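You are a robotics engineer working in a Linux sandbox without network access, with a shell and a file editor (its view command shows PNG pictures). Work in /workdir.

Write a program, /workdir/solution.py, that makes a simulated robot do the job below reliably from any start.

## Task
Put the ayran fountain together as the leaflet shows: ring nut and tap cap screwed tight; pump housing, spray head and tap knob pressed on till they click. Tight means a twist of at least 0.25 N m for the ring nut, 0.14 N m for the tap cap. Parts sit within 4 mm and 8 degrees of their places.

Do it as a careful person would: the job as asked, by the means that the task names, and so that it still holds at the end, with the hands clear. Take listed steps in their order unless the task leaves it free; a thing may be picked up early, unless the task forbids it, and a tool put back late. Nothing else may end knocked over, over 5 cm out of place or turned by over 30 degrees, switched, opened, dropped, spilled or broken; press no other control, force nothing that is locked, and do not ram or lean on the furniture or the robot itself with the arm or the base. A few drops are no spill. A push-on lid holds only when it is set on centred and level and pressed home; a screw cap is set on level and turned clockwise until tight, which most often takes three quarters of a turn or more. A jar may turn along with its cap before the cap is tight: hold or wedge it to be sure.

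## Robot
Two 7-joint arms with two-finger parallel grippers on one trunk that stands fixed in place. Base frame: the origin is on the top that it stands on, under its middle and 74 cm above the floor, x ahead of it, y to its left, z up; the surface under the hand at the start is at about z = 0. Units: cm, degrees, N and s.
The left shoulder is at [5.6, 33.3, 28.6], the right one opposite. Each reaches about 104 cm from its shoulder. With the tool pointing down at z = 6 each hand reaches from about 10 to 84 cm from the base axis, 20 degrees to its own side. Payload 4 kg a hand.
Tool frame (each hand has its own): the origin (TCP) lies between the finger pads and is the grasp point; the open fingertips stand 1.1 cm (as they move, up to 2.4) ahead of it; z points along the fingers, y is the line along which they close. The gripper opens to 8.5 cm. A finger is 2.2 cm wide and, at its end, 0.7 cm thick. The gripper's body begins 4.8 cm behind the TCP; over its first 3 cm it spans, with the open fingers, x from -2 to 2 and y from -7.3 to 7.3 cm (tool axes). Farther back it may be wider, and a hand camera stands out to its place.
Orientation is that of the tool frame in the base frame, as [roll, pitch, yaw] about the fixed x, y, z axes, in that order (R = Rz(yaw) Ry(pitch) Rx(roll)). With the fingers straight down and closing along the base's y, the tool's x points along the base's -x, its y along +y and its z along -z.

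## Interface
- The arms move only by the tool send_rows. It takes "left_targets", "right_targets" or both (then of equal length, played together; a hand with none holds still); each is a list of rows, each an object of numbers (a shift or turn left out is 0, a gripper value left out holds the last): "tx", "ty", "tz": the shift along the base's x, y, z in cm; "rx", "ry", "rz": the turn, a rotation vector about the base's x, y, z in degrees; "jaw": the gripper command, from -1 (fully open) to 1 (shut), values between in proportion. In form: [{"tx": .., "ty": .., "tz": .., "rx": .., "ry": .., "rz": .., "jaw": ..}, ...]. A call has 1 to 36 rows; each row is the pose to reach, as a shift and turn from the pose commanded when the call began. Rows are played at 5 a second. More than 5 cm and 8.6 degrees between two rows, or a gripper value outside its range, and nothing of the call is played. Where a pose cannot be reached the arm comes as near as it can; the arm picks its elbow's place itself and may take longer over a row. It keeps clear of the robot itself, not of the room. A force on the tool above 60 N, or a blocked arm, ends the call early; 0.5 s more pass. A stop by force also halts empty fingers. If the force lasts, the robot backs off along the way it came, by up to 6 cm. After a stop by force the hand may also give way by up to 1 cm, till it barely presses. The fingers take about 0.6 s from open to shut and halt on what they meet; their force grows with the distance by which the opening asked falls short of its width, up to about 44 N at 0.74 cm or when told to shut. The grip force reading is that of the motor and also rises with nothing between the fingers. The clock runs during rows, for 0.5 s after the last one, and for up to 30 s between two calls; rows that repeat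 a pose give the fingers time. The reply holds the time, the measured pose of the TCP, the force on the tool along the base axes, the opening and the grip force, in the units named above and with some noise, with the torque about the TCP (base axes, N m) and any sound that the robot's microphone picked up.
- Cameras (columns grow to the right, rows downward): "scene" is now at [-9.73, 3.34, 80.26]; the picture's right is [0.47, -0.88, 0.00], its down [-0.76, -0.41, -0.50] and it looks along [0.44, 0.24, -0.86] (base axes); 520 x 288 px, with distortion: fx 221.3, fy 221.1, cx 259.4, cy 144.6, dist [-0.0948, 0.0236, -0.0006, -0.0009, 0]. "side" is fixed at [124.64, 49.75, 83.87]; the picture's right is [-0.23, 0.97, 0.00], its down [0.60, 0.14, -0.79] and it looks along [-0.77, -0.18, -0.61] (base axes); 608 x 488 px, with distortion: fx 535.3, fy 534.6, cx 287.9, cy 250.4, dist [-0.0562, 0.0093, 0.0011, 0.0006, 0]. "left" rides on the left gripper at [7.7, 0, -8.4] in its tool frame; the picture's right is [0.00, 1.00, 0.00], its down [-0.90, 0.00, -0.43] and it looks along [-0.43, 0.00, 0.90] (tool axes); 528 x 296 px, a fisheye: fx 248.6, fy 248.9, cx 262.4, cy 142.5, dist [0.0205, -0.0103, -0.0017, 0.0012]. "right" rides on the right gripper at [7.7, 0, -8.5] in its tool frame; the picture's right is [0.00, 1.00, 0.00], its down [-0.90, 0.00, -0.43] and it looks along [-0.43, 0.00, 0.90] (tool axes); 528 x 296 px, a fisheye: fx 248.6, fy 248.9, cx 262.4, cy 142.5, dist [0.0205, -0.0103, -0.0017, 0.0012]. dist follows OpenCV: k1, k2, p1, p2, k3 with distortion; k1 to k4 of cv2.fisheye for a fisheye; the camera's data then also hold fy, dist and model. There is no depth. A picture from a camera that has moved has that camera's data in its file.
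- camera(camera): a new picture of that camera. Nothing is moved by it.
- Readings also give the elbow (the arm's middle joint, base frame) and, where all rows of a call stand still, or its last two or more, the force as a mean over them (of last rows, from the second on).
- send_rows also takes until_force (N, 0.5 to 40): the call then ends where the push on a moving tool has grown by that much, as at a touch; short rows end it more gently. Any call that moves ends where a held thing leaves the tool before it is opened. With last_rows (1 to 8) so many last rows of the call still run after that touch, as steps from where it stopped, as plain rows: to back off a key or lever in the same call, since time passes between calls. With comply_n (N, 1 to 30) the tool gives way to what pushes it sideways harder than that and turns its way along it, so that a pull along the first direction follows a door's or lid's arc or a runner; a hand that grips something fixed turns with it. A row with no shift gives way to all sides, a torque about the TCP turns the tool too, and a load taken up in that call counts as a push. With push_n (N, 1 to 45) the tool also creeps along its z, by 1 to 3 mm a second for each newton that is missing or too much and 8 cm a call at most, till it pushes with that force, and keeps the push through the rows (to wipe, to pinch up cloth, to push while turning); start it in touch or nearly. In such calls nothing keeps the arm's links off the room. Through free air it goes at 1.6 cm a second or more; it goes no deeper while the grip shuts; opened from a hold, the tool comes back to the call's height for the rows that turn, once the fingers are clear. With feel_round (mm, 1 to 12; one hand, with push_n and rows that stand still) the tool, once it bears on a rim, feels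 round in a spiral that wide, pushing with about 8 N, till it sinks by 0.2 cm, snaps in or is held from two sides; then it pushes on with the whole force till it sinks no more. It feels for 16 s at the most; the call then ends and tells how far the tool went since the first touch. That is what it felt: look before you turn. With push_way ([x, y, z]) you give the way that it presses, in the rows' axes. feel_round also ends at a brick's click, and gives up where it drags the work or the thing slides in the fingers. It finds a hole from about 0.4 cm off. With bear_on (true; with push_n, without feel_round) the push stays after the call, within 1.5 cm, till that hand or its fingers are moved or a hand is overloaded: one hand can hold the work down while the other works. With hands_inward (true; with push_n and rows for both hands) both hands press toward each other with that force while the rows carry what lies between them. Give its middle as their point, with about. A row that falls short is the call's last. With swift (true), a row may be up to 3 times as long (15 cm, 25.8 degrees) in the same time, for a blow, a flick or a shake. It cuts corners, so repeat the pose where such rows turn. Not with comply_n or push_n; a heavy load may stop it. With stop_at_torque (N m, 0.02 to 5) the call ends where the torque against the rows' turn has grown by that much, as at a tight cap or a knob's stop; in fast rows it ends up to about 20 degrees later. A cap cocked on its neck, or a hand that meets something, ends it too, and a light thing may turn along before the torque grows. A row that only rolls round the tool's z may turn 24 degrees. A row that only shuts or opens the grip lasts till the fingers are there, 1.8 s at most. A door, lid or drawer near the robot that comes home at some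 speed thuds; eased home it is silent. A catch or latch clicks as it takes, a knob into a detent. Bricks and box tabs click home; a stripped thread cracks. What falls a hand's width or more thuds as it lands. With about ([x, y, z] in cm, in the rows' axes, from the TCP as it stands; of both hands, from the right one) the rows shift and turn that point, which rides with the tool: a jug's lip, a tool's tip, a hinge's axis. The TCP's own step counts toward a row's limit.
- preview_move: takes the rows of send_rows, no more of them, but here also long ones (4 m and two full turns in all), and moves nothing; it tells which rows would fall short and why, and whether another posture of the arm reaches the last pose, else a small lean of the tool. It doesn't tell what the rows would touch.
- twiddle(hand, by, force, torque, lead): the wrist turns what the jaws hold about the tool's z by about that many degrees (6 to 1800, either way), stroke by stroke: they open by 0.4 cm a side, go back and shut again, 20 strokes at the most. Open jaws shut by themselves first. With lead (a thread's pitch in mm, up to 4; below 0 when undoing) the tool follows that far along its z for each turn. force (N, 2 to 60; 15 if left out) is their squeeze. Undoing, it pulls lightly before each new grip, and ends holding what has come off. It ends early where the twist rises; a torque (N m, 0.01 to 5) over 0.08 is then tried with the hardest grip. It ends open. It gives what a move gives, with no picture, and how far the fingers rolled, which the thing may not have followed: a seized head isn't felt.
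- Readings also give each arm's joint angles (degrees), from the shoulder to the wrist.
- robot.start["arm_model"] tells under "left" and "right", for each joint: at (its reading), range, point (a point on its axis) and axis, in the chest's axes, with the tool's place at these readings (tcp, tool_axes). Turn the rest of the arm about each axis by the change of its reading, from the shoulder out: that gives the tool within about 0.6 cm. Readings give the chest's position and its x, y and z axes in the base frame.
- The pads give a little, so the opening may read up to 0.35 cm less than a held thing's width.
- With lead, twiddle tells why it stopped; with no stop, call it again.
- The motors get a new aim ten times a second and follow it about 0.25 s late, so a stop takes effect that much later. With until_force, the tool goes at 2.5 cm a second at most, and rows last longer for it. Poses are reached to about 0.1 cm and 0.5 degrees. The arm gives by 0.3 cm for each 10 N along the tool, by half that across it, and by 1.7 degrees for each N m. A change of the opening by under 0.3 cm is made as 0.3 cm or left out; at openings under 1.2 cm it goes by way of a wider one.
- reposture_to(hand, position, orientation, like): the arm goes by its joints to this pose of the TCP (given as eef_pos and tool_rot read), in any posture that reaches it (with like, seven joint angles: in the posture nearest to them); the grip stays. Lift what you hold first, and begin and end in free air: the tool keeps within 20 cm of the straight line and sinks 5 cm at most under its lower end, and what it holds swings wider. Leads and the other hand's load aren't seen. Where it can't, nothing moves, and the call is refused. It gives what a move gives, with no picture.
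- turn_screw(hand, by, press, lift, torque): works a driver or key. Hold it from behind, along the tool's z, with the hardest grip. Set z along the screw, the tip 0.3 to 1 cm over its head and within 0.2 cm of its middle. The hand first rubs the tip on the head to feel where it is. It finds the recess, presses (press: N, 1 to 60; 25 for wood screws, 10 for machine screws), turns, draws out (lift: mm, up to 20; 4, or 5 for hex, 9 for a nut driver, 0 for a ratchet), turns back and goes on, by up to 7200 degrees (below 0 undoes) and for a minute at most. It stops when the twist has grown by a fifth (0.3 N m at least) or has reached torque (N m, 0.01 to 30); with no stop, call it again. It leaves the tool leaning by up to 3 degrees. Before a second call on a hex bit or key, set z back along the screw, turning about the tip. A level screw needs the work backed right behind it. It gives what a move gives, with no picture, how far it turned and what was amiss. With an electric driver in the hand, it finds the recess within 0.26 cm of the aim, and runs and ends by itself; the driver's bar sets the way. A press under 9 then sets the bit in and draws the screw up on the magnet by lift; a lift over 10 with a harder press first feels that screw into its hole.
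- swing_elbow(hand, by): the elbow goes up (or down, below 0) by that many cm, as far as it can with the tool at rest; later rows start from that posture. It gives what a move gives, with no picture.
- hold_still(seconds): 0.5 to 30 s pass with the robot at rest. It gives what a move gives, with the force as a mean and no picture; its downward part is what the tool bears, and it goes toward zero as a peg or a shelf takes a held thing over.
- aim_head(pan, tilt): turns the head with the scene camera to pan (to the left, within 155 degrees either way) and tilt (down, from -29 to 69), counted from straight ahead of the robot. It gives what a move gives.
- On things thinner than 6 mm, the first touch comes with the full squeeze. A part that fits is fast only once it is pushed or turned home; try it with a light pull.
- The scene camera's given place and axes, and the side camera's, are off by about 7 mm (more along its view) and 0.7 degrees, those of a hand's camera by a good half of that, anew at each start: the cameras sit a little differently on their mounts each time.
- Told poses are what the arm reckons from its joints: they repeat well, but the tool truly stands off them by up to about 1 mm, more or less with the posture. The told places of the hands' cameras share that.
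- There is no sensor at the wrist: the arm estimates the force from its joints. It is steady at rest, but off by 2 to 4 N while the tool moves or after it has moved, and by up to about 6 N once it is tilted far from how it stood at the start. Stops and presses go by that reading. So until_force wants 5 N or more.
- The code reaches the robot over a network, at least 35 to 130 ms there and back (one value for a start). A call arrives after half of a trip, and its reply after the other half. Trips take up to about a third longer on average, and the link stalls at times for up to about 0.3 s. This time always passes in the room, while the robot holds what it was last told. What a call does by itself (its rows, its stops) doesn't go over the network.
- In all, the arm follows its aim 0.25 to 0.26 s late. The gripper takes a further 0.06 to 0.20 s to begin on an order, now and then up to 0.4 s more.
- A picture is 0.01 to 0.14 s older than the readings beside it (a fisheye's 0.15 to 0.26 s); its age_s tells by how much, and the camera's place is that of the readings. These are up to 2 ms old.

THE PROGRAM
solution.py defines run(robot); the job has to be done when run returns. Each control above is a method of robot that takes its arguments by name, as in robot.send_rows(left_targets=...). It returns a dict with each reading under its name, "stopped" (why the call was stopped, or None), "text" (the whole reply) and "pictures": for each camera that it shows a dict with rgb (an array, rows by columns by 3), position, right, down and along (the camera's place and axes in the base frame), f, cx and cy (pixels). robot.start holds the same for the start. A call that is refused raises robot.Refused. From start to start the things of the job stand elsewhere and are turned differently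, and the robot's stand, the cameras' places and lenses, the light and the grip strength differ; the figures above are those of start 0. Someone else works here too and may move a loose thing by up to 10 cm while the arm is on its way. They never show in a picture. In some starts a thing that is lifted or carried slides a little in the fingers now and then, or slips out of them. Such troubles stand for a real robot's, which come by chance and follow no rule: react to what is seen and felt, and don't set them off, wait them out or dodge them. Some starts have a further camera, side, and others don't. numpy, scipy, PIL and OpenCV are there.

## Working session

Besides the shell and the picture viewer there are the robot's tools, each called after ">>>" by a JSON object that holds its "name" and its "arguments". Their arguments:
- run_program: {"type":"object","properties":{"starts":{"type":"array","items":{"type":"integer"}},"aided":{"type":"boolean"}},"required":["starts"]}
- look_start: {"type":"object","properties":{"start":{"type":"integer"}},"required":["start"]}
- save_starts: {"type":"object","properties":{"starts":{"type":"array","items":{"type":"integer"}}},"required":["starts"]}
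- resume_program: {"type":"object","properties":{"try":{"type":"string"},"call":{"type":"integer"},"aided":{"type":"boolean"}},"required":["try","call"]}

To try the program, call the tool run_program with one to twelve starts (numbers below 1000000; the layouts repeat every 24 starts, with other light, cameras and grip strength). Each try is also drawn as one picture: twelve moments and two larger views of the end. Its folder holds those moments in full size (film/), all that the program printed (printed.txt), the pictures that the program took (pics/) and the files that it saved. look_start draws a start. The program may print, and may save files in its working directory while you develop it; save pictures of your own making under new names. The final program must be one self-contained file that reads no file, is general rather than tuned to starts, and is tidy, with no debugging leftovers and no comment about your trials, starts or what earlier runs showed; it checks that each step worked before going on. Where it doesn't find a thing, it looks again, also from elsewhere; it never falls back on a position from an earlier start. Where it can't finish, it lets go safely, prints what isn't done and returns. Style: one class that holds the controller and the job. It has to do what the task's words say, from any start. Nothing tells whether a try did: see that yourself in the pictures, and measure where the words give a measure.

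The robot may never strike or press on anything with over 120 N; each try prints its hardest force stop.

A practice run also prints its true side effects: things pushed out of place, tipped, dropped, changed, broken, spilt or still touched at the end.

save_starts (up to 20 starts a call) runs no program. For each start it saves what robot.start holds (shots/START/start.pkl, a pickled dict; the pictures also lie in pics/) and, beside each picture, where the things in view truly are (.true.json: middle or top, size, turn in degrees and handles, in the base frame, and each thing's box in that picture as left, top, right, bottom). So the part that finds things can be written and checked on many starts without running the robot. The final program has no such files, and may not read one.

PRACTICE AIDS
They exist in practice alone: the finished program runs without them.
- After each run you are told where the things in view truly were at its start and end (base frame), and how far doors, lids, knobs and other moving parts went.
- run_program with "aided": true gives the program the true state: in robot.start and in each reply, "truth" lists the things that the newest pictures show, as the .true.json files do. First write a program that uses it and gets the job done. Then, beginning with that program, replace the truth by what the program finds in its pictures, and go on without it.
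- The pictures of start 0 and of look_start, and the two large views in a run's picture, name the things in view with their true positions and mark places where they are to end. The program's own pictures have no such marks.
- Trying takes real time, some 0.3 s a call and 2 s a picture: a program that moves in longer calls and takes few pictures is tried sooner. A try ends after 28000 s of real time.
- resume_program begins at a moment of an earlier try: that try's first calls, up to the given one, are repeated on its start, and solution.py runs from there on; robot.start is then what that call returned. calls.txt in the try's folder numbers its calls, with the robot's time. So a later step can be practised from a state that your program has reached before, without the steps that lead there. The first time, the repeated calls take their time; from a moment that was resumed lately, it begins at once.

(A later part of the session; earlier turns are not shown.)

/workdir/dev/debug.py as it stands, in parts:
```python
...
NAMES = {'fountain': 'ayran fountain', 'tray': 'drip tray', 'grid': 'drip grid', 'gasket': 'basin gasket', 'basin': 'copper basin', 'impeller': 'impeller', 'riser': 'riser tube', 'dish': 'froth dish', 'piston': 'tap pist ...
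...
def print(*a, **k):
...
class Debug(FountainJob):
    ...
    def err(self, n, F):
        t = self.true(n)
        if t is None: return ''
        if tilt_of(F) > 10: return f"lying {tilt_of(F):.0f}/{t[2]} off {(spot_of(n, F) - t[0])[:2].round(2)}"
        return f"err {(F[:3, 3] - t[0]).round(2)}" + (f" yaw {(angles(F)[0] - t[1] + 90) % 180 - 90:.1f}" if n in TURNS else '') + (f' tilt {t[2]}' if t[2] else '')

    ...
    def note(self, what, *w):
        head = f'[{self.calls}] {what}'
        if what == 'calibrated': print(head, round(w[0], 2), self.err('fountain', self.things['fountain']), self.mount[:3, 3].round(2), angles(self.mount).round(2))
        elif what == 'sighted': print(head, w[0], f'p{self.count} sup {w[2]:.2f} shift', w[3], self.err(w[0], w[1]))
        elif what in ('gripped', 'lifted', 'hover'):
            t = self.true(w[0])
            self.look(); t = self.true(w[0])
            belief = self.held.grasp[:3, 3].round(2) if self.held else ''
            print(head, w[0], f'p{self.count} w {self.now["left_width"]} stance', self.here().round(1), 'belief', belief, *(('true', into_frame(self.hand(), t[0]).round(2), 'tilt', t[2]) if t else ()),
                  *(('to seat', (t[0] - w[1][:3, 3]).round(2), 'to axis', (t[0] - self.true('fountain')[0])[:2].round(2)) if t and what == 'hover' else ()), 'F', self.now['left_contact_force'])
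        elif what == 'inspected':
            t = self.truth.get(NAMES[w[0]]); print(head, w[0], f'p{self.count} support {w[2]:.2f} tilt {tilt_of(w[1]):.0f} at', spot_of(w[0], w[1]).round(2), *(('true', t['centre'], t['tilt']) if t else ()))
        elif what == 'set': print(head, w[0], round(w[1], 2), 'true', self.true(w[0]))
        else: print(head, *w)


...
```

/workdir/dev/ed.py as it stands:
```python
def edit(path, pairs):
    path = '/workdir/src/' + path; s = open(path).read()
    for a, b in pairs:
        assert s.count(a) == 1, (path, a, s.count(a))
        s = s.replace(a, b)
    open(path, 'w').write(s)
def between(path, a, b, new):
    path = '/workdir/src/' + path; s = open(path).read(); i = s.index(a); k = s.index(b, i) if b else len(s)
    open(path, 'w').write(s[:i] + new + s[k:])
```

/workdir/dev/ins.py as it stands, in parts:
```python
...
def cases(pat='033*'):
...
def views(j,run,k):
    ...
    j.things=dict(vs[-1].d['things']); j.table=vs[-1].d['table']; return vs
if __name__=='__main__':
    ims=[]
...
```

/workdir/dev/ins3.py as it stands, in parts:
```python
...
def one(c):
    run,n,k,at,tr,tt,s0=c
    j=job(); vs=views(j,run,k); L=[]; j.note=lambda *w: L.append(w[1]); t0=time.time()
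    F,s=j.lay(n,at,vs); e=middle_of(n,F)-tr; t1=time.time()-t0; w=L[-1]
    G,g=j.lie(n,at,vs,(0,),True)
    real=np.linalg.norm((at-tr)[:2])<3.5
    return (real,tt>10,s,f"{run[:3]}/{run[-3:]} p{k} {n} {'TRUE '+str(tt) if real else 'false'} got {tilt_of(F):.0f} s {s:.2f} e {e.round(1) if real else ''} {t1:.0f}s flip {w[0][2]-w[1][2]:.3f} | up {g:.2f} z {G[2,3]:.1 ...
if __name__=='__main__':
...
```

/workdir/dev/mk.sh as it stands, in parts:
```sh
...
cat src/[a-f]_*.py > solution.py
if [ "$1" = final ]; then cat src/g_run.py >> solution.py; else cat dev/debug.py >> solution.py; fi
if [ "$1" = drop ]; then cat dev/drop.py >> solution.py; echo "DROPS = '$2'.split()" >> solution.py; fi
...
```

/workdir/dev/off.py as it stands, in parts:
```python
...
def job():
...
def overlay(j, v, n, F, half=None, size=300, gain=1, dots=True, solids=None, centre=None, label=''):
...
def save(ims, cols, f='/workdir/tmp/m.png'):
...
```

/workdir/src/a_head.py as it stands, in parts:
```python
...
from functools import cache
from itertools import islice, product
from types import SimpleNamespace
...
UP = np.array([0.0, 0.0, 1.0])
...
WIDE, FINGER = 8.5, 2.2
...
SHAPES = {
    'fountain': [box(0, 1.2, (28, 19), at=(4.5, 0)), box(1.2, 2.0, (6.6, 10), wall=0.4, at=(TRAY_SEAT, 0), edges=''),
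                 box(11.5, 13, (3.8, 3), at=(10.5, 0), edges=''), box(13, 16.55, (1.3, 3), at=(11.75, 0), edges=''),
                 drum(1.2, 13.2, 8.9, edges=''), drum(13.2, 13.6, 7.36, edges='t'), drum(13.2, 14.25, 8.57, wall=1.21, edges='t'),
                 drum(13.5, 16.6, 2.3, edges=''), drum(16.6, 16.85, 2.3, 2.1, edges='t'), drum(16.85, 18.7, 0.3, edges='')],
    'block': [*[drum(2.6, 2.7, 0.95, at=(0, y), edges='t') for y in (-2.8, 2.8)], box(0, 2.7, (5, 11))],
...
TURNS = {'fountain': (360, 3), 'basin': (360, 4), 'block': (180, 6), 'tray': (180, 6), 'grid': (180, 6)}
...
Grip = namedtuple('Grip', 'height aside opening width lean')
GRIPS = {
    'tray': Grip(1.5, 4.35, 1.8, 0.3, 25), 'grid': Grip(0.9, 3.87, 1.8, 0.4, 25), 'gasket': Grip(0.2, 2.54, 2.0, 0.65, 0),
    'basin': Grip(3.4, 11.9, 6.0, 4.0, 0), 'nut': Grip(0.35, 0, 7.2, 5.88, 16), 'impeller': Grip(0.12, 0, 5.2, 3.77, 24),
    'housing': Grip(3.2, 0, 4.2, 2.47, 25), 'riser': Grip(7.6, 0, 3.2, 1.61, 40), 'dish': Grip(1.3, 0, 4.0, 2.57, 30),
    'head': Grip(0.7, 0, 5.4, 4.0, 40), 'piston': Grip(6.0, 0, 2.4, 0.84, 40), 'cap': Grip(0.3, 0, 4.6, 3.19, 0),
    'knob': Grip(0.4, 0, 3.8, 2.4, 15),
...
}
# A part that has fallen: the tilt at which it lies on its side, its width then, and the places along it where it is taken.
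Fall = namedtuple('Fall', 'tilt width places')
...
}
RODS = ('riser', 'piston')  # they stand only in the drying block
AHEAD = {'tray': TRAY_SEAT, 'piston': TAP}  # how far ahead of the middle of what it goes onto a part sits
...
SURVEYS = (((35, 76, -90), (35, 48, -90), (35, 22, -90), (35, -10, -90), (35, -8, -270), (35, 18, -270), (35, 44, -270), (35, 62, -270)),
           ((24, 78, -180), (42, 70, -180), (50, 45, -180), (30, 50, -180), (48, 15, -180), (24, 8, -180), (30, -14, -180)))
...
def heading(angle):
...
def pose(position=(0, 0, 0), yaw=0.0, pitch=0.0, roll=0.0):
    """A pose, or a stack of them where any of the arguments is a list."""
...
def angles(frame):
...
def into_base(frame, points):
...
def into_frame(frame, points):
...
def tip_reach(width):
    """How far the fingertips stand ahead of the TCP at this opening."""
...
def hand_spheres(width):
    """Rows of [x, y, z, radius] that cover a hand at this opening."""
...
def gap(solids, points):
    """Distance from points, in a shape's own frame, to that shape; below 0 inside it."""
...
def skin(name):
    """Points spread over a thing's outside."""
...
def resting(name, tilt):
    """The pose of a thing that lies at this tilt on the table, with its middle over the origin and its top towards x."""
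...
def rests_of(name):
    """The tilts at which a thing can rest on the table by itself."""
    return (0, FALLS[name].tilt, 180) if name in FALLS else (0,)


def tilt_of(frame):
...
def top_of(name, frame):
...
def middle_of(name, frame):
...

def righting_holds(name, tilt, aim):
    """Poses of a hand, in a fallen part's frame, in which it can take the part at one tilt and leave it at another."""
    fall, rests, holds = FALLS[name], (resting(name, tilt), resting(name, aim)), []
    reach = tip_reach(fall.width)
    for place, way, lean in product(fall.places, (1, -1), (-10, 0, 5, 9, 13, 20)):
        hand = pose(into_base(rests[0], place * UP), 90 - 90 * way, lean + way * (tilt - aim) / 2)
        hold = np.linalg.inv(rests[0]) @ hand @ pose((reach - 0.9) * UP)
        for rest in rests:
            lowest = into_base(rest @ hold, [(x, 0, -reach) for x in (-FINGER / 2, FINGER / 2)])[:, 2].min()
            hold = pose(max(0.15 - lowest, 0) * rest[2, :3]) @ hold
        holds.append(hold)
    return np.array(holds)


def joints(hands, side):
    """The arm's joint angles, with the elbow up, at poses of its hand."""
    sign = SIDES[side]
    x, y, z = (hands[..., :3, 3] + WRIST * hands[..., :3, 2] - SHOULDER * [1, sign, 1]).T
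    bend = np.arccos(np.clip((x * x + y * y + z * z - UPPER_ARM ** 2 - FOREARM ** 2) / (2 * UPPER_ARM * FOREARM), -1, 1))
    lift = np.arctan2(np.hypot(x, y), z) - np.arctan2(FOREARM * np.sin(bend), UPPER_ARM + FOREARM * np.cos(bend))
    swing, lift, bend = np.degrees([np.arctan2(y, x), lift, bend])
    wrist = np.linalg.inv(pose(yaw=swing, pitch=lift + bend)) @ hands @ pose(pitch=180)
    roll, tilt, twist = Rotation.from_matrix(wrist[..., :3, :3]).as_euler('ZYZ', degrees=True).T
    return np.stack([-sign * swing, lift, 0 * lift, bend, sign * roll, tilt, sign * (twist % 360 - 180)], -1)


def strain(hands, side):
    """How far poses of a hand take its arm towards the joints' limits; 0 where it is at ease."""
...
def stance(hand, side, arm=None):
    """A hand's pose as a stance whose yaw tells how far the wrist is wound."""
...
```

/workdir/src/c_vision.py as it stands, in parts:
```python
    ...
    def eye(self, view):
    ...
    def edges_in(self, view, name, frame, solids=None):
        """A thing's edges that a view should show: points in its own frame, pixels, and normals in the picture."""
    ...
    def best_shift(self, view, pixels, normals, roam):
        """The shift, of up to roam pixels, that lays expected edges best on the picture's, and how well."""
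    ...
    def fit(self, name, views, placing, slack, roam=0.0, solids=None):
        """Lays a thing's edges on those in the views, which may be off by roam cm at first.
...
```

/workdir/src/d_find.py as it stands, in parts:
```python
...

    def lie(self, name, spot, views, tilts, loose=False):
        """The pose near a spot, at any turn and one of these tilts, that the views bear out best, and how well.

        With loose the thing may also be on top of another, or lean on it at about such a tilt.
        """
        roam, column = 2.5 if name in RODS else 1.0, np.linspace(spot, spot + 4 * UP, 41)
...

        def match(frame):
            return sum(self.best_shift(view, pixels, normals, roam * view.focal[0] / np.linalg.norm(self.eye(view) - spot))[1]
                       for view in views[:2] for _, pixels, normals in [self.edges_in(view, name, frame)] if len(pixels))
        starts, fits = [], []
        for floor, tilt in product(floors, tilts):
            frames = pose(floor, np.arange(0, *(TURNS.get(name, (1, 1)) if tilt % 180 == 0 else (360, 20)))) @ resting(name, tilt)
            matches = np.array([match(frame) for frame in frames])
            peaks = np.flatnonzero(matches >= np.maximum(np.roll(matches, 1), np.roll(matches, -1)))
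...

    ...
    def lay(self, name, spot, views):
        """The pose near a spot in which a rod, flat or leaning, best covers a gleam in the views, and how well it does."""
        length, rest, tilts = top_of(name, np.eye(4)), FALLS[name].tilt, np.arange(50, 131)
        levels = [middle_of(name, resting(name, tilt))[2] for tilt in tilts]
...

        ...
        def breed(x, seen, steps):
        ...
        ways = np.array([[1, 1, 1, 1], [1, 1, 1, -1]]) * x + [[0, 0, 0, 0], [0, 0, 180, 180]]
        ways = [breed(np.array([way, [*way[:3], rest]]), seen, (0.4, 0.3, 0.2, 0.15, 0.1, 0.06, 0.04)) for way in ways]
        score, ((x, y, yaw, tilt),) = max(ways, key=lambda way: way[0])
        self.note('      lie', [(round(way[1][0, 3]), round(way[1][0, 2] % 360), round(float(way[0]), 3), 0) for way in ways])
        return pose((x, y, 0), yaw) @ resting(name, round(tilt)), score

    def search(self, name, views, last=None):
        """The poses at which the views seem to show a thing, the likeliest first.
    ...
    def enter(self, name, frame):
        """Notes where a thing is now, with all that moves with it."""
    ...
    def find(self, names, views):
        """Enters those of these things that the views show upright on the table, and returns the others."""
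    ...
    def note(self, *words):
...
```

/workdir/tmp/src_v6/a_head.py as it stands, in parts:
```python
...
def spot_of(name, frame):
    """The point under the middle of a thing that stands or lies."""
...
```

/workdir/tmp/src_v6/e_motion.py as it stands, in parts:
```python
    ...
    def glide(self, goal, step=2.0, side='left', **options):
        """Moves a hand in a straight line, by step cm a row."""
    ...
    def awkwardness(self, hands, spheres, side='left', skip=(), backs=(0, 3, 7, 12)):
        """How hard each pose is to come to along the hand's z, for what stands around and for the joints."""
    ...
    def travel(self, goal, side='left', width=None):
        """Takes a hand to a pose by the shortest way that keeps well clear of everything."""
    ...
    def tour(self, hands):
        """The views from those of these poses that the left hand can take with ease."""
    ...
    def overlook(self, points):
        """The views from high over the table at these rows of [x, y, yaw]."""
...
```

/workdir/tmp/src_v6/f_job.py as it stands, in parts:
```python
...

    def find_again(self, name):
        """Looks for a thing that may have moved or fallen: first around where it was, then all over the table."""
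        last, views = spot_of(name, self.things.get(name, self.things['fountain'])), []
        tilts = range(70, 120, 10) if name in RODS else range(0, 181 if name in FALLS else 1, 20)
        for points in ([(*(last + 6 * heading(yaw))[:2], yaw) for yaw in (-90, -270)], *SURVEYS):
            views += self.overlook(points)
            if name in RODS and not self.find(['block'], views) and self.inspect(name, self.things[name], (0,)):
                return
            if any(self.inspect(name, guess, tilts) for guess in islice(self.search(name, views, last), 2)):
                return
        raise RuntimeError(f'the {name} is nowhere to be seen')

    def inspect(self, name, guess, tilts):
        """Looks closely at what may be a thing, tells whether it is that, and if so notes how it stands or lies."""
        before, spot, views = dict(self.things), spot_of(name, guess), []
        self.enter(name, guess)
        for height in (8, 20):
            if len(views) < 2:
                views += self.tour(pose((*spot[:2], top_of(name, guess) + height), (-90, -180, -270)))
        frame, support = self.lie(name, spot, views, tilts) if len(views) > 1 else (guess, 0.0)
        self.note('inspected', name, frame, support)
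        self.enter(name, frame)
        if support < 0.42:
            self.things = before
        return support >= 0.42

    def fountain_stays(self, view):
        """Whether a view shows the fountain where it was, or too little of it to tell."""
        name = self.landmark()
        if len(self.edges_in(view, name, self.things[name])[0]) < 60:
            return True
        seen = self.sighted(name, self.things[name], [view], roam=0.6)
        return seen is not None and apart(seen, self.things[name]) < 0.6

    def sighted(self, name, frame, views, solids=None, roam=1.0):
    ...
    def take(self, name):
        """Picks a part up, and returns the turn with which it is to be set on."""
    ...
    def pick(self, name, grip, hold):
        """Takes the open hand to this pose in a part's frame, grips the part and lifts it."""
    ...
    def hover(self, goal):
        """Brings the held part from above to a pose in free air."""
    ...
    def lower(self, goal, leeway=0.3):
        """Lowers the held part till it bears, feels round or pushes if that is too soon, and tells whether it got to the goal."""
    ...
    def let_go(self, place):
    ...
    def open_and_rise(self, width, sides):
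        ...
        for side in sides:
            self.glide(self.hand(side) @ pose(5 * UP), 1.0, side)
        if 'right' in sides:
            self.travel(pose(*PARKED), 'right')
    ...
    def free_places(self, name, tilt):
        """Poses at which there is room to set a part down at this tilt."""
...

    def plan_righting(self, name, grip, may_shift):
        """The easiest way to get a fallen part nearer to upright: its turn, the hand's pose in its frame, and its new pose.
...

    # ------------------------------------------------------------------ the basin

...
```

```bash
cd /workdir/dev; cat > t8.py <<'E'
from ins import *
ims=[]
for c in cases('03[3-6]*'):
    run,n,k,at,tr,tt,s0=c
    if (run[-3:],k) not in (('263',105),('257',221),('281',99),('255',562),('262',91),('262',101)): continue
    j=job(); vs=views(j,run,k); F,s=j.lay(n,at,vs); t=vs[-1].d['truth'][NAMES[n]]
    print(run,k,tt,t['yaw'],angles(F).round(),np.degrees(np.arctan2(F[1,2],F[0,2])).round(),{a:b for a,b in t.items() if a not in('name','centre')})
    for v in vs: ims.append(overlay(j,v,n,F,size=260,dots=False,label=f'{run[-3:]} {k} {tt}'))
    while len(ims)%3: ims.append(np.zeros_like(ims[0]))
save(ims,6)
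E
python t8.py
```

```text
033_start255 562 94 -69.0 [122.   0.  94.] 32.0 {'size': [2.6, 2.6, 10.5], 'yaw': -69.0, 'tilt': 94, 'foot_top_z': [-0.9, 3.3]}
033_start257 221 80 19.0 [ 32.   0. 102.] -58.0 {'size': [2.6, 2.6, 10.5], 'yaw': 19.0, 'tilt': 80, 'foot_top_z': [-1.0, 4.3]}
034_start262 91 107 122.0 [119.   0. 109.] 29.0 {'size': [2.6, 2.6, 10.5], 'yaw': 122.0, 'tilt': 107, 'foot_top_z': [-0.7, 5.3]}
034_start262 101 94 -179.0 [179.   0.  94.] 89.0 {'size': [2.6, 2.6, 10.5], 'yaw': -179.0, 'tilt': 94, 'foot_top_z': [-0.7, 3.1]}Traceback (most recent call last):
  File "/workdir/dev/t8.py", line 6, in <module>
    j=job(); vs=views(j,run,k); F,s=j.lay(n,at,vs); t=vs[-1].d['truth'][NAMES[n]]
                                    ~~~~~^^^^^^^^^
  File "built", line 614, in lay
KeyError: 'dish'
```

View /workdir/tmp/m.png

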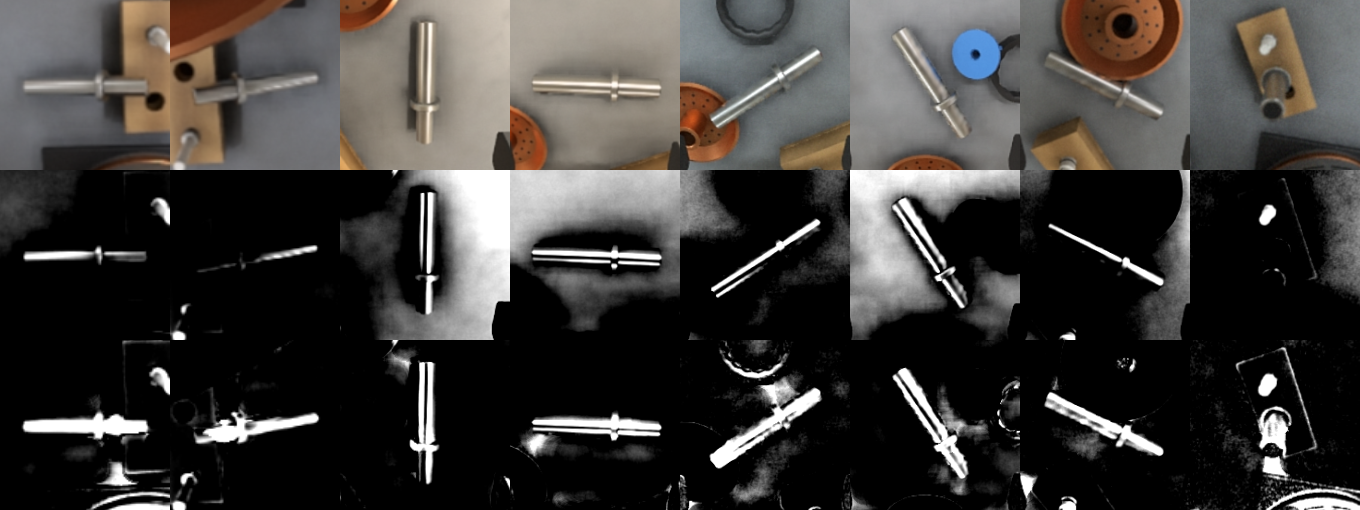

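```bash
cd /workdir/dev; python - <<'E'
from ed import *
between('d_find.py',"        ways = [breed(np.array([way,","    def search(","""        ways = [breed(np.array([way, [*way[:3], rest]]), seen, (0.4, 0.3, 0.2, 0.15, 0.1, 0.06, 0.04)) for way in ways]
        ways = [(pose((x, y, 0), yaw) @ resting(name, round(tilt)), score) for score, ((x, y, yaw, tilt),) in ways]
        self.note('      lie', [(round(tilt_of(way[0])), round(angles(way[0])[0]), round(float(way[1]), 3), round(self.match(name, way[0], views, 0.5, SHAPES[name][:1]), 2)) for way in ways])
        return max(ways, key=lambda way: way[1] + self.match(name, way[0], views, 0.5, SHAPES[name][:1]))

""")
edit('d_find.py',[("""
        def match(frame):
            return sum(self.best_shift(view, pixels, normals, roam * view.focal[0] / np.linalg.norm(self.eye(view) - spot))[1]
                       for view in views[:2] for _, pixels, normals in [self.edges_in(view, name, frame)] if len(pixels))
        starts, fits""","""        starts, fits"""),
("matches = np.array([match(frame) for frame in frames])","matches = np.array([self.match(name, frame, views[:2], roam) for frame in frames])"),
("""    def lie(self, name, spot""",'''    def match(self, name, frame, views, roam, solids=None):
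        """How well a thing's edges lie on those in the views, if it may be off this pose by roam cm."""
        return sum(self.best_shift(view, pixels, normals, roam * view.focal[0] / np.linalg.norm(self.eye(view) - frame[:3, 3]))[1]
                   for view in views for _, pixels, normals in [self.edges_in(view, name, frame, solids)] if len(pixels)) / len(views)

    def lie(self, name, spot''')])
s=open('ins3.py').read()
s=s.replace("flip {w[0][2]-w[1][2]:.3f}","flip {w} trueyaw {vs[-1].d['truth'][NAMES[n]]['yaw']} dir {np.degrees(np.arctan2(F[1,2],F[0,2])):.0f}").replace("| up {g:.2f} z {G[2,3]:.1f} e {np.linalg.norm(middle_of(n,G)-tr):.1f}","")
s=s.replace("    G,g=j.lie(n,at,vs,(0,),True)\n","")
open('ins3.py','w').write(s)
E
time OMP_NUM_THREADS=1 python ins3.py '03[3-6]*' | sed 's/np.float[0-9]*//g'
```

```text
033/255 p575 riser false got 94 s 0.23 e  2s flip [(94, -168, 0.226, (0.05)), (94, 9, 0.143, (0.09))] trueyaw 134.0 dir 102 
034/262 p163 riser false got 94 s 0.14 e  2s flip [(94, -111, 0.139, (0.07)), (94, 67, 0.125, (0.04))] trueyaw 72.0 dir 159 
033/257 p347 piston false got 90 s 0.26 e  1s flip [(90, 175, 0.261, (0.31)), (95, 4, 0.284, (0.24))] trueyaw -143.0 dir 85 
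033/260 p220 riser false got 94 s 0.40 e  2s flip [(94, 160, 0.401, (0.11)), (94, -21, 0.395, (0.17))] trueyaw -156.0 dir -111 
033/260 p266 riser false got 94 s 0.40 e  1s flip [(94, -22, 0.404, (0.14)), (94, 160, 0.404, (0.11))] trueyaw -156.0 dir -112 
033/260 p344 piston false got 90 s 0.48 e  1s flip [(90, -16, 0.476, (0.27)), (90, 156, 0.376, (0.21))] trueyaw 17.0 dir -106 
033/260 p325 piston false got 90 s 0.48 e  1s flip [(90, -16, 0.48, (0.25)), (90, 156, 0.38, (0.21))] trueyaw 17.0 dir -106 
034/257 p216 riser false got 108 s 0.51 e  2s flip [(108, -2, 0.511, (0.06)), (99, 173, 0.27, (0.08))] trueyaw -158.0 dir -92 
034/262 p84 riser false got 108 s 0.63 e  2s flip [(72, -74, 0.613, (0.05)), (108, 106, 0.634, (0.26))] trueyaw 110.0 dir 16 
036/284 p81 riser TRUE 0 got 94 s 0.06 e [-1.5  0.8 -6.8] 2s flip [(94, -160, 0.033, 0.0), (94, 20, 0.055, (0.13))] trueyaw 118.0 dir -70 
034/262 p108 riser TRUE 0 got 62 s 0.19 e [-3.3  4.1 -2.6] 1s flip [(115, -46, 0.165, (0.13)), (62, 130, 0.189, (0.19))] trueyaw -125.0 dir 40 
034/262 p231 riser TRUE 86 got 94 s 0.20 e [-1.7  0.8 -0.2] 2s flip [(94, 66, 0.2, (0.06)), (94, -114, 0.189, (0.04))] trueyaw 72.0 dir -24 
036/263 p97 riser TRUE 107 got 108 s 0.55 e [-0.4  0.1  0.1] 2s flip [(108, -97, 0.554, (0.17)), (72, 83, 0.551, (0.06))] trueyaw 95.0 dir 173 
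034/262 p101 riser TRUE 94 got 94 s 0.59 e [0.  0.1 0. ] 2s flip [(88, -2, 0.554, (0.07)), (94, 179, 0.59, (0.24))] trueyaw -179.0 dir 89 
036/263 p105 riser TRUE 107 got 107 s 0.59 e [-0.3  0.1 -0. ] 2s flip [(73, 83, 0.594, (0.06)), (107, -97, 0.594, (0.2))] trueyaw 95.0 dir 173 
036/263 p90 riser TRUE 109 got 109 s 0.59 e [-0.4  0.   0.1] 2s flip [(109, -84, 0.594, (0.2)), (71, 96, 0.584, (0.05))] trueyaw 107.0 dir -174 
033/257 p319 piston TRUE 75 got 72 s 0.60 e [-0.2  0.2  0.2] 1s flip [(72, 48, 0.599, (0.47)), (104, -127, 0.419, (0.28))] trueyaw -142.0 dir -42 
033/255 p546 riser TRUE 94 got 98 s 0.61 e [0.1 0.  0.3] 2s flip [(98, -151, 0.606, (0.23)), (82, 29, 0.582, (0.06))] trueyaw 25.0 dir 119 
036/263 p83 riser TRUE 109 got 108 s 0.63 e [-0.4 -0.  -0. ] 2s flip [(108, -84, 0.627, (0.21)), (71, 96, 0.619, (0.04))] trueyaw 107.0 dir -174 
033/255 p562 riser TRUE 94 got 94 s 0.64 e [0.  0.1 0. ] 2s flip [(86, -58, 0.626, (0.05)), (94, 122, 0.638, (0.23))] trueyaw -69.0 dir 32 
033/257 p221 riser TRUE 80 got 78 s 0.66 e [-0.2  0.   0.3] 2s flip [(102, 32, 0.681, (0.06)), (78, -149, 0.659, (0.26))] trueyaw 19.0 dir 121 
036/281 p99 riser TRUE 94 got 94 s 0.66 e [-0.2 -0.1  0. ] 2s flip [(88, 59, 0.63, (0.09)), (94, -120, 0.66, (0.24))] trueyaw -141.0 dir 150 
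036/281 p116 riser TRUE 94 got 94 s 0.67 e [-0.2 -0.   0. ] 2s flip [(94, -130, 0.665, (0.24)), (88, 50, 0.647, (0.11))] trueyaw -133.0 dir 140 
036/281 p148 riser TRUE 94 got 94 s 0.67 e [-0.2 -0.   0. ] 2s flip [(94, -129, 0.668, (0.24)), (86, 51, 0.656, (0.13))] trueyaw -130.0 dir 141 
034/262 p91 riser TRUE 107 got 109 s 0.68 e [ 0.1 -0.   0.2] 2s flip [(109, 119, 0.681, (0.25)), (71, -61, 0.656, (0.03))] trueyaw 122.0 dir 29 
036/281 p91 riser TRUE 94 got 94 s 0.68 e [-0.3  0.   0. ] 2s flip [(94, -116, 0.685, (0.25)), (86, 64, 0.649, (0.06))] trueyaw -132.0 dir 154 
033/260 p316 piston TRUE 90 got 90 s 0.73 e [ 0.1 -0.1  0. ] 1s flip [(90, 18, 0.731, (0.46)), (90, -169, 0.438, (0.3))] trueyaw 17.0 dir -72 
real	0m24.379s
user	0m42.290s
sys	0m3.663s
```

```bash
cd /workdir/dev; python - <<'E'
from ed import *
between('a_head.py',"# A part that has fallen: the tilt","RODS = (","""# A part that has fallen: the tilts at which it rests by itself, and where along it it is pinched, with its width there.
Fall = namedtuple('Fall', 'rests pinches')
FALLS = {
    'tray': Fall((0, 90, 180), {1.1: 5.6}), 'grid': Fall((0, 90, 180), {0.6: 4.55}), 'gasket': Fall((0,), {0.4: 0.65}),
    'nut': Fall((0, 90, 180), {0.75: 5.88}), 'impeller': Fall((0, 103, 180), {0.4: 3.77}), 'dish': Fall((0,), {2.4: 2.57}),
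    'housing': Fall((0, 90, 180), {1.5: 5.4, 4.4: 2.47}), 'head': Fall((0, 90, 180), {1.5: 4.0}),
    'riser': Fall((0, 94, 180), dict.fromkeys((1.5, 5.8, 7.0, 8.2, 9.4), 1.61)), 'cap': Fall((0, 90, 180), {0.8: 3.19}),
    'piston': Fall((0, 90), {1.5: 1.4, 4.9: 0.84, 6.0: 0.84, 7.2: 0.84}), 'knob': Fall((0, 90, 180), {1.0: 2.4}),
}
""")
edit('a_head.py',[("return (0, FALLS[name].tilt, 180) if name in FALLS else (0,)","return FALLS[name].rests if name in FALLS else (0,)"),
("from itertools import islice, product","from itertools import chain, islice, product")])
between('a_head.py',"def righting_holds(","def joints(",'''def tip_height(hands, grip):
    """How high the fingertips' lowest corner comes at poses of a hand that closes on a part."""
    ends = [(x, y, -tip_reach(grip.width)) for x in (-FINGER / 2, FINGER / 2) for y in (-grip.opening / 2 - 0.6, grip.opening / 2 + 0.6)]
    return hands[..., 2, 3] + (hands[..., 2, :3] @ np.transpose(ends)).min(-1)


def righting_holds(name, tilt, aim, leans=(-30, -20, -10, 0, 5, 9, 13, 20, 30)):
    """The grips, and a hand's poses in a fallen part's frame, with which it can be taken at one tilt and left at another."""
    rests, aside = (resting(name, tilt), resting(name, aim)), GRIPS[name].aside * (name not in TURNS)
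    for (place, width), way, lean, offset in product(FALLS[name].pinches.items(), (1, -1), leans, {aside, -aside}):
        grip, pinch, reach = Grip(place, offset, width + 1.5, width, lean), (offset, 0, place), tip_reach(width)
        hand = pose(into_base(rests[0], pinch), 90 - 90 * way, lean + way * (tilt - aim) / 2)
        hold = np.linalg.inv(rests[0]) @ hand @ pose((reach - 0.9) * UP)
        for rest in rests:
            hold = pose(max(0.15 - tip_height(rest @ hold, grip), 0) * rest[2, :3]) @ hold
        spheres = hand_spheres(grip.opening)
        if into_frame(hold, pinch)[2] > -reach and min(gap(SHAPES[name], into_base(hold, spheres[:, :3])) - spheres[:, 3]) > 0:
            yield grip, hold


''')
edit('d_find.py',[("top_of(name, np.eye(4)), FALLS[name].tilt, np.arange(50, 131)","top_of(name, np.eye(4)), rests_of(name)[1], np.arange(50, 131)")])
between('d_find.py',"        ways = [(pose((x, y, 0), yaw)","    def search(","""        ways = [(pose((x, y, 0), yaw) @ resting(name, round(tilt)), score) for score, ((x, y, yaw, tilt),) in ways]
        steps = [self.match(name, frame, views, 0.5, SHAPES[name][:1]) for frame, _ in ways]  # its thick part tells its ends apart
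        frame, score = ways[np.argmax(steps)]
        self.note('      lie', [(round(tilt_of(way[0])), round(angles(way[0])[0]), round(float(way[1]), 3), round(float(step), 2)) for way, step in zip(ways, steps)])
        return frame, score + max(steps) / 4

""")
between('f_job.py',"    def find_again(","    def fountain_stays(",'''    def find_again(self, name):
        """Looks for a thing that may have moved or fallen: first around where it was, then all over the table."""
        last, views = middle_of(name, self.things.get(name, self.things['fountain'])) * [1, 1, 0], []
        for points in ([(*(last + 6 * heading(yaw))[:2], yaw) for yaw in (-90, -270)], *SURVEYS):
            views += self.overlook(points)
            in_block = [self.things[name]] if name in RODS and not self.find(['block'], views) else []
            if any(self.inspect(name, guess) for guess in chain(in_block, islice(self.search(name, views, last), 2))):
                self.hindmost = min(self.hindmost, self.things[name][0, 3] + 2)
                return
        raise RuntimeError(f'the {name} is nowhere to be seen')

    def inspect(self, name, guess):
        """Looks closely at what may be a thing, tells whether it is that, and if so notes how it stands or lies."""
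        before, rests, views = dict(self.things), rests_of(name), []
        spot = guess[:3, 3] if tilt_of(guess) < 1 else middle_of(name, guess) * [1, 1, 0]
        self.enter(name, guess)
        for height in (8, 20):
            if len(views) < 2:
                views += self.tour(pose((*spot[:2], top_of(name, guess) + height), (-90, -180, -270)))
        if len(views) < 2:
            frame, support = guess, 0.0
        elif name in RODS:
            frame, support = max(self.lie(name, spot, views, rests[::2], True), self.lay(name, spot, views), key=lambda fit: fit[1])
        elif name in FALLS:
            frame, support = self.lie(name, spot, views, {*rests, *range(20, min(rests[-1] + 61, 180), 20)}, True)
        else:
            frame, support = self.lie(name, spot, views, rests)
        self.note('inspected', name, frame, support)
        self.enter(name, frame)
        if support < 0.56:
            self.things = before
        return support >= 0.56

''')
between('f_job.py',"    def plan_righting(","    # ------------------------------------------------------------------ the basin",'''    def effort(self, name, grip, hands):
        """How hard it is to take a fallen part, or to leave it, at each pose of the hand; endless where it can't be done."""
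        spheres, costs = np.vstack([hand_spheres(grip.opening), hand_spheres(grip.width)]), np.full(len(hands), np.inf)
        able = (hands[:, 2, 2] > 0.4) & (tip_height(hands, grip) > 0) & (strain(hands, 'left') < 10)
        if able.any():
            costs[able] = sum(self.awkwardness(pose(rise * UP) @ hands[able], spheres, skip=(name,), backs=backs)
                              for rise, backs in ((0, (0, 3, 8)), (3, (0, 6))))
        return costs

    def plan_righting(self, name, may_shift):
        """The easiest way to get a fallen part nearer to upright: the grip, its turn, the hand's pose in its frame, and its new pose.

        With may_shift it may instead be laid down at a handier place, as a rod has to be that leans on something.
        """
        lying, rests, takes = self.things[name], rests_of(name), []
        tilt, level = round(tilt_of(lying)), np.degrees(np.arctan2(lying[2, 1], lying[2, 0]))
        turns = pose(yaw=(0, 180) if name in TURNS else level + np.arange(0, 360, 15))
        if name in RODS:
            aims = [0] * (abs(tilt - rests[1]) < 20) + [rests[1]] * (may_shift or tilt != rests[1])
        else:
            aims = [aim for aim in (20, *rests) if -15 < tilt - aim < 112 and (may_shift or aim < max(tilt - 25, 21))]
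        for aim in aims:
            places = self.free_places(name, aim)
            later = aim / 15 + np.linalg.norm(places[:, :2, 3] - lying[:2, 3], axis=1) / 100
            if aim > 20:
                later += np.min([self.effort(name, grip, places @ hold) for grip, hold in righting_holds(name, aim, max(aim - 90, 0), (9,))
                                 if grip.height > 4 or name not in RODS], 0)
            for grip, hold in righting_holds(name, tilt, aim):
                costs = self.effort(name, grip, lying @ turns @ hold) + abs(grip.lean - 5) / 20 + self.dice.random() / 2
                takes.append((costs.min() + later.min(), grip, turns[costs.argmin()], hold, places, later - later.min()))
        best, best_cost = None, 40
        for cost, grip, turn, hold, places, later in sorted(takes, key=lambda take: take[0]):
            if cost > best_cost - 1:
                break
            some = np.argsort(later + strain(places @ hold, 'left'))[:40]
            costs = cost + later[some] + self.effort(name, grip, places[some] @ hold)
            if costs.min() < best_cost:
                best, best_cost = (grip, turn, hold, places[some[costs.argmin()]]), costs.min()
        self.note('righting', name, tilt, 'cost', round(best_cost, 1), 'least', round(min(take[0] for take in takes), 1), best and (round(tilt_of(best[3])), best[0].height, best[0].lean, self.effort(name, best[0], (lying @ best[1] @ best[2])[None]).round(1), stance(lying @ best[1] @ best[2], 'left').round(), stance(best[3] @ best[2], 'left').round()))
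        if best is None:
            raise RuntimeError('there is no room for the fingers where it lies')
        return best

    def set_right(self, name):
        """Stands a part up if it has fallen over, by up to a quarter turn for each grip."""
        for count in range(5):
            if tilt_of(self.things[name]) < 1:
                return
            grip, turn, hold, place = self.plan_righting(name, count < 2)
            self.things[name] = self.things[name] @ turn
            self.travel(self.things[name] @ hold @ pose(6 * UP), width=grip.opening)
            self.pick(name, grip, hold)
            self.hover(pose(3 * UP) @ place)
            if not self.lower(place, 1.0) and name in RODS and tilt_of(place) < 1:
                raise RuntimeError('it would not go into the block')
            self.let_go(place)
            self.find_again(name)
        raise RuntimeError('it would not stay upright')

''')
edit('f_job.py',[("self.glide(self.hand(side) @ pose(5 * UP), 1.0, side)\n        if 'right'","self.glide(self.hand(side) @ pose(5 * UP), 1.0, side, touch=15)\n        if 'right'")])
s=open('debug.py').read()
s=s.replace("(spot_of(n, F) - t[0])[:2]","(middle_of(n, F) - t[0])[:2]").replace("spot_of(w[0], w[1]).round(2)","(w[1][:3, 3] if tilt_of(w[1]) < 1 else middle_of(w[0], w[1]) * [1, 1, 0]).round(2)")
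open('debug.py','w').write(s)
E
grep -n "spot_of\|tilts_of\|\.places\|FALLS\[" ../src/* debug.py xr.py dry.py dig.py
cat > pr.py <<'E'
from ins import *
from multiprocessing import Pool
def one(c):
    run,n,k,at,tr,tt,s0=c
    j=job(); vs=views(j,run,k); d=vs[-1].d; j.homes=d['homes']; j.placed=d['placed']; j.hindmost=min(f[0,3] for m,f in j.things.items() if m!=n); L=[]; j.note=lambda *w: L.append(w)
    r=rests_of(n)
    F,s=j.lay(n,at,vs) if n in RODS else j.lie(n,at*[1,1,0],vs,{*r,*range(20,min(r[-1]+61,180),20)},True)
    j.things[n]=F; t0=time.time()
    if tilt_of(F)<1: return f'{run[-3:]} {n} upright'
    try: j.plan_righting(n,True)
    except RuntimeError: pass
    return f"{run[:3]}/{run[-3:]} p{k} s{s:.2f} {time.time()-t0:.0f}s "+re.sub(r'array|np.float64|[() ]+',' ',' '.join(map(str,L[-1][1:]))).replace('  ',' ').replace('.,',',')
if __name__=='__main__':
    C=[c for p in sys.argv[1].split() for c in cases(p) if c[1] in FALLS and c[3][0]>15 and np.linalg.norm((c[3]-c[4])[:2])<3 and 8<c[5] and (c[1]!='gasket' or c[5]<170)]
    seen={}; D=[]
    for c in C:
        key=(c[0],c[1],c[5]//8); seen[key]=seen.get(key,0)+1
        if seen[key]<=1: D.append(c)
    with Pool(2) as p:
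        for r in p.map(one,D,1): print(r)
E
time OMP_NUM_THREADS=1 python pr.py '03[3-6]*'
```

```text
../src/a_head.py:266:    return FALLS[name].rests if name in FALLS else (0,)
../src/a_head.py:299:    for (place, width), way, lean, offset in product(FALLS[name].pinches.items(), (1, -1), leans, {aside, -aside}):
033/255 p32 s0.91 0s impeller 151 cost 10.2 least 9.9 103, 0.4, 5,  [2.9] ,  [ 41, 57, 3, -281, -19, 0.] ,  [ 38, 62, 3, -240, 29, 0.] 
033/255 p518 s0.80 1s knob 73 cost 0.6 least 0.3 0, 1.0, 5,  [0.] ,  [ 34, 85, 3, -212, -32, -0.] ,  [ 39, 80, 3, -210, 41, -0.] 
033/255 p546 s0.66 2s riser 98 cost 8.0 least 0.3 94, 1.5, 0,  [0.1] ,  [ 36, 46, 4, -62, -2, -15.] ,  [ 35, 60, 3, -150, 2, 0.] 
033/256 p56 s0.92 2s housing 25 cost 0.3 least 0.3 0, 4.4, 5,  [0.1] ,  [ 38, 81, 7, -240, -13, 25.] ,  [ 40, 76, 6, -120, -7, 0.] 
033/257 p24 s0.74 1s impeller 103 cost 40 least 77.3 None
033/257 p95 s0.83 1s head 180 cost 6.4 least 6.1 90, 1.5, 5,  [0.] ,  [ 35, 74, 3, -62, -40, 0.] ,  [ 31, 77, 3, -30, 50, -0.] 
033/257 p103 s0.80 1s head 90 cost 0.5 least 0.2 0, 1.5, 5,  [0.] ,  [ 29, 78, 3, -30, -40, 0.] ,  [ 29, 78, 2, -210, 50, -0.] 
033/257 p221 s0.73 2s riser 78 cost 0.9 least 0.4 0, 5.8, 5,  [0.8] ,  [ 32, 56, 3, -222, 42, 20.] ,  [ 27, 45, 8, -180, -34, 0.] 
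033/257 p319 s0.72 2s piston 72 cost 1.2 least 0.7 0, 7.2, 5,  [0.8] ,  [ 39, 44, 4, -58, 39, -18.] ,  [ 24, 51, 9, -90, -31, 0.] 
033/260 p94 s0.92 3s housing 29 cost 0.2 least 0.2 0, 4.4, 5,  [0.] ,  [ 29, 75, 6, -192, -34, 17.] ,  [ 32, 72, 6, -120, -9, 0.] 
033/260 p138 s0.83 2s cap 180 cost 8.6 least 8.1 90, 0.8, 13,  [1.5] ,  [ 52, 63, 3, -105, -32, 0.] ,  [ 47, 70, 2, -240, 58, -0.] 
033/260 p148 s0.78 1s cap 90 cost 0.5 least 0.2 0, 0.8, 5,  [0.] ,  [ 49, 67, 3, -240, -40, 0.] ,  [ 47, 69, 3, -240, 50, -0.] 
033/260 p173 s0.87 2s knob 180 cost 6.4 least 6.1 90, 1.0, 5,  [0.] ,  [ 46, 74, 3, -69, -40, 0.] ,  [ 46, 73, 3, -60, 50, -0.] 
033/260 p182 s0.69 1s knob 90 cost 1.7 least 1.0 0, 1.0, 20,  [0.] ,  [ 45, 76, 3, -89, -25, 0.] ,  [ 44, 76, 2, -210, 65, -0.] 
033/260 p316 s0.85 1s piston 90 cost 40 least 228.2 None
034/262 p91 s0.74 4s riser 109 cost 6.5 least 0.3 94, 5.8, 5,  [0.] ,  [ 37, 48, 4, -151, -2, 0.] ,  [ 39, 55, 3, -90, 12, 0.] 
034/262 p101 s0.65 3s riser 94 cost 6.4 least 0.1 94, 5.8, 5,  [0.1] ,  [ 39, 55, 3, -91, 5, 0.] ,  [ 40, 55, 3, -120, 5, 0.] 
034/262 p231 s0.21 2s riser 94 cost 40 least 40292.9 None
035/253 p94 s0.82 1s head 55 cost 0.5 least 0.3 0, 1.5, 5,  [0.1] ,  [ 27, 73, 3, -253, -23, 0.] ,  [ 25, 74, 3, -30, 33, -0.] 
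035/280 p115 s0.92 1s head 53 cost 40 least 590.9 None
035/282 p110 s0.88 1s head 56 cost 0.4 least 0.2 0, 1.5, 5,  [0.] ,  [ 32, 76, 3, -124, -23, 0.] ,  [ 32, 75, 3, -60, 33, -0.] 
036/263 p83 s0.68 4s riser 108 cost 7.8 least 7.6 94, 5.8, -10,  [0.3] ,  [ 25, 44, 4, -184, -0, 28.] ,  [ 41, 54, 3, -270, -17, 0.] 
036/281 p91 s0.75 3s riser 94 cost 11.2 least 7.7 94, 1.5, 9,  [4.3] ,  [ 31, 55, 3, -26, 9, 0.] ,  [ 38, 58, 3, -90, 9, 0.] 
036/283 p47 s0.86 4s gasket 36 cost 0.9 least 0.7 0, 0.4, 0,  [0.2] ,  [ 34, 42, 3, -250, -8, 25.] ,  [ 42, 47, 3, -240, 18, 0.] 
real	1m36.735s
user	2m58.885s
sys	0m1.754s
```

```bash
cd /workdir/dev; cat > t8.py <<'E'
from ins import *
ims=[]
for c in cases('03[3-6]*'):
    run,n,k,at,tr,tt,s0=c
    if (run[-3:],k,n) not in (('257',24,'impeller'),('260',316,'piston'),('280',115,'head'),('281',91,'riser'),('263',83,'riser'),('262',101,'riser')): continue
    j=job(); vs=views(j,run,k); d=vs[-1].d; r=rests_of(n); j.placed=d['placed']
    F,s=j.lay(n,at,vs) if n in RODS else j.lie(n,at*[1,1,0],vs,{*r,*range(20,min(r[-1]+61,180),20)},True)
    pts=into_base(F,skin(n))
    near=sorted((round(gap(SHAPES[o],into_frame(P,pts)).min(),1),o) for o,P in j.things.items() if o!=n)[:3]
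    print(run,k,n,middle_of(n,F).round(1),[(float(a),b) for a,b in near],'fountain',j.things['fountain'][:2,3].round(1),angles(j.things['fountain'])[0].round(),'hindmost',round(min(f[0,3] for m,f in j.things.items() if m!=n),1))
    for v in vs[:2]: ims.append(overlay(j,v,n,F,half=110,size=300,label=f'{run[-3:]} {k} {n} {tt}'))
save(ims,4)
E
python t8.py
```

```text
033_start257 24 impeller [35.9 67.4  1.7] [(0.2, 'housing'), (3.4, 'dish'), (7.6, 'nut')] fountain [34.  24.8] -1.0 hindmost 23.8
033_start260 316 piston [26.5 46.5  0.7] [(0.5, 'block'), (2.5, 'riser'), (3.2, 'gasket')] fountain [28.1 26.5] -11.0 hindmost -9.2
034_start262 101 riser [39.4 55.1  1.2] [(7.0, 'block'), (9.6, 'cap'), (9.6, 'piston')] fountain [26.9 27.2] -11.0 hindmost 24.8
035_start280 115 head [21.6 61.1  1.8] [(5.2, 'block'), (7.9, 'piston'), (24.8, 'fountain')] fountain [28.2 24.9] -1.0 hindmost 27.4
036_start263 83 riser [25.2 43.   2.4] [(0.5, 'block'), (2.4, 'piston'), (5.1, 'fountain')] fountain [31.1 27.3] 1.0 hindmost 27.7
036_start281 91 riser [27.  56.8  1.2] [(-0.1, 'dish'), (3.4, 'block'), (5.9, 'piston')] fountain [34.1 24.7] -1.0 hindmost 23.7
```

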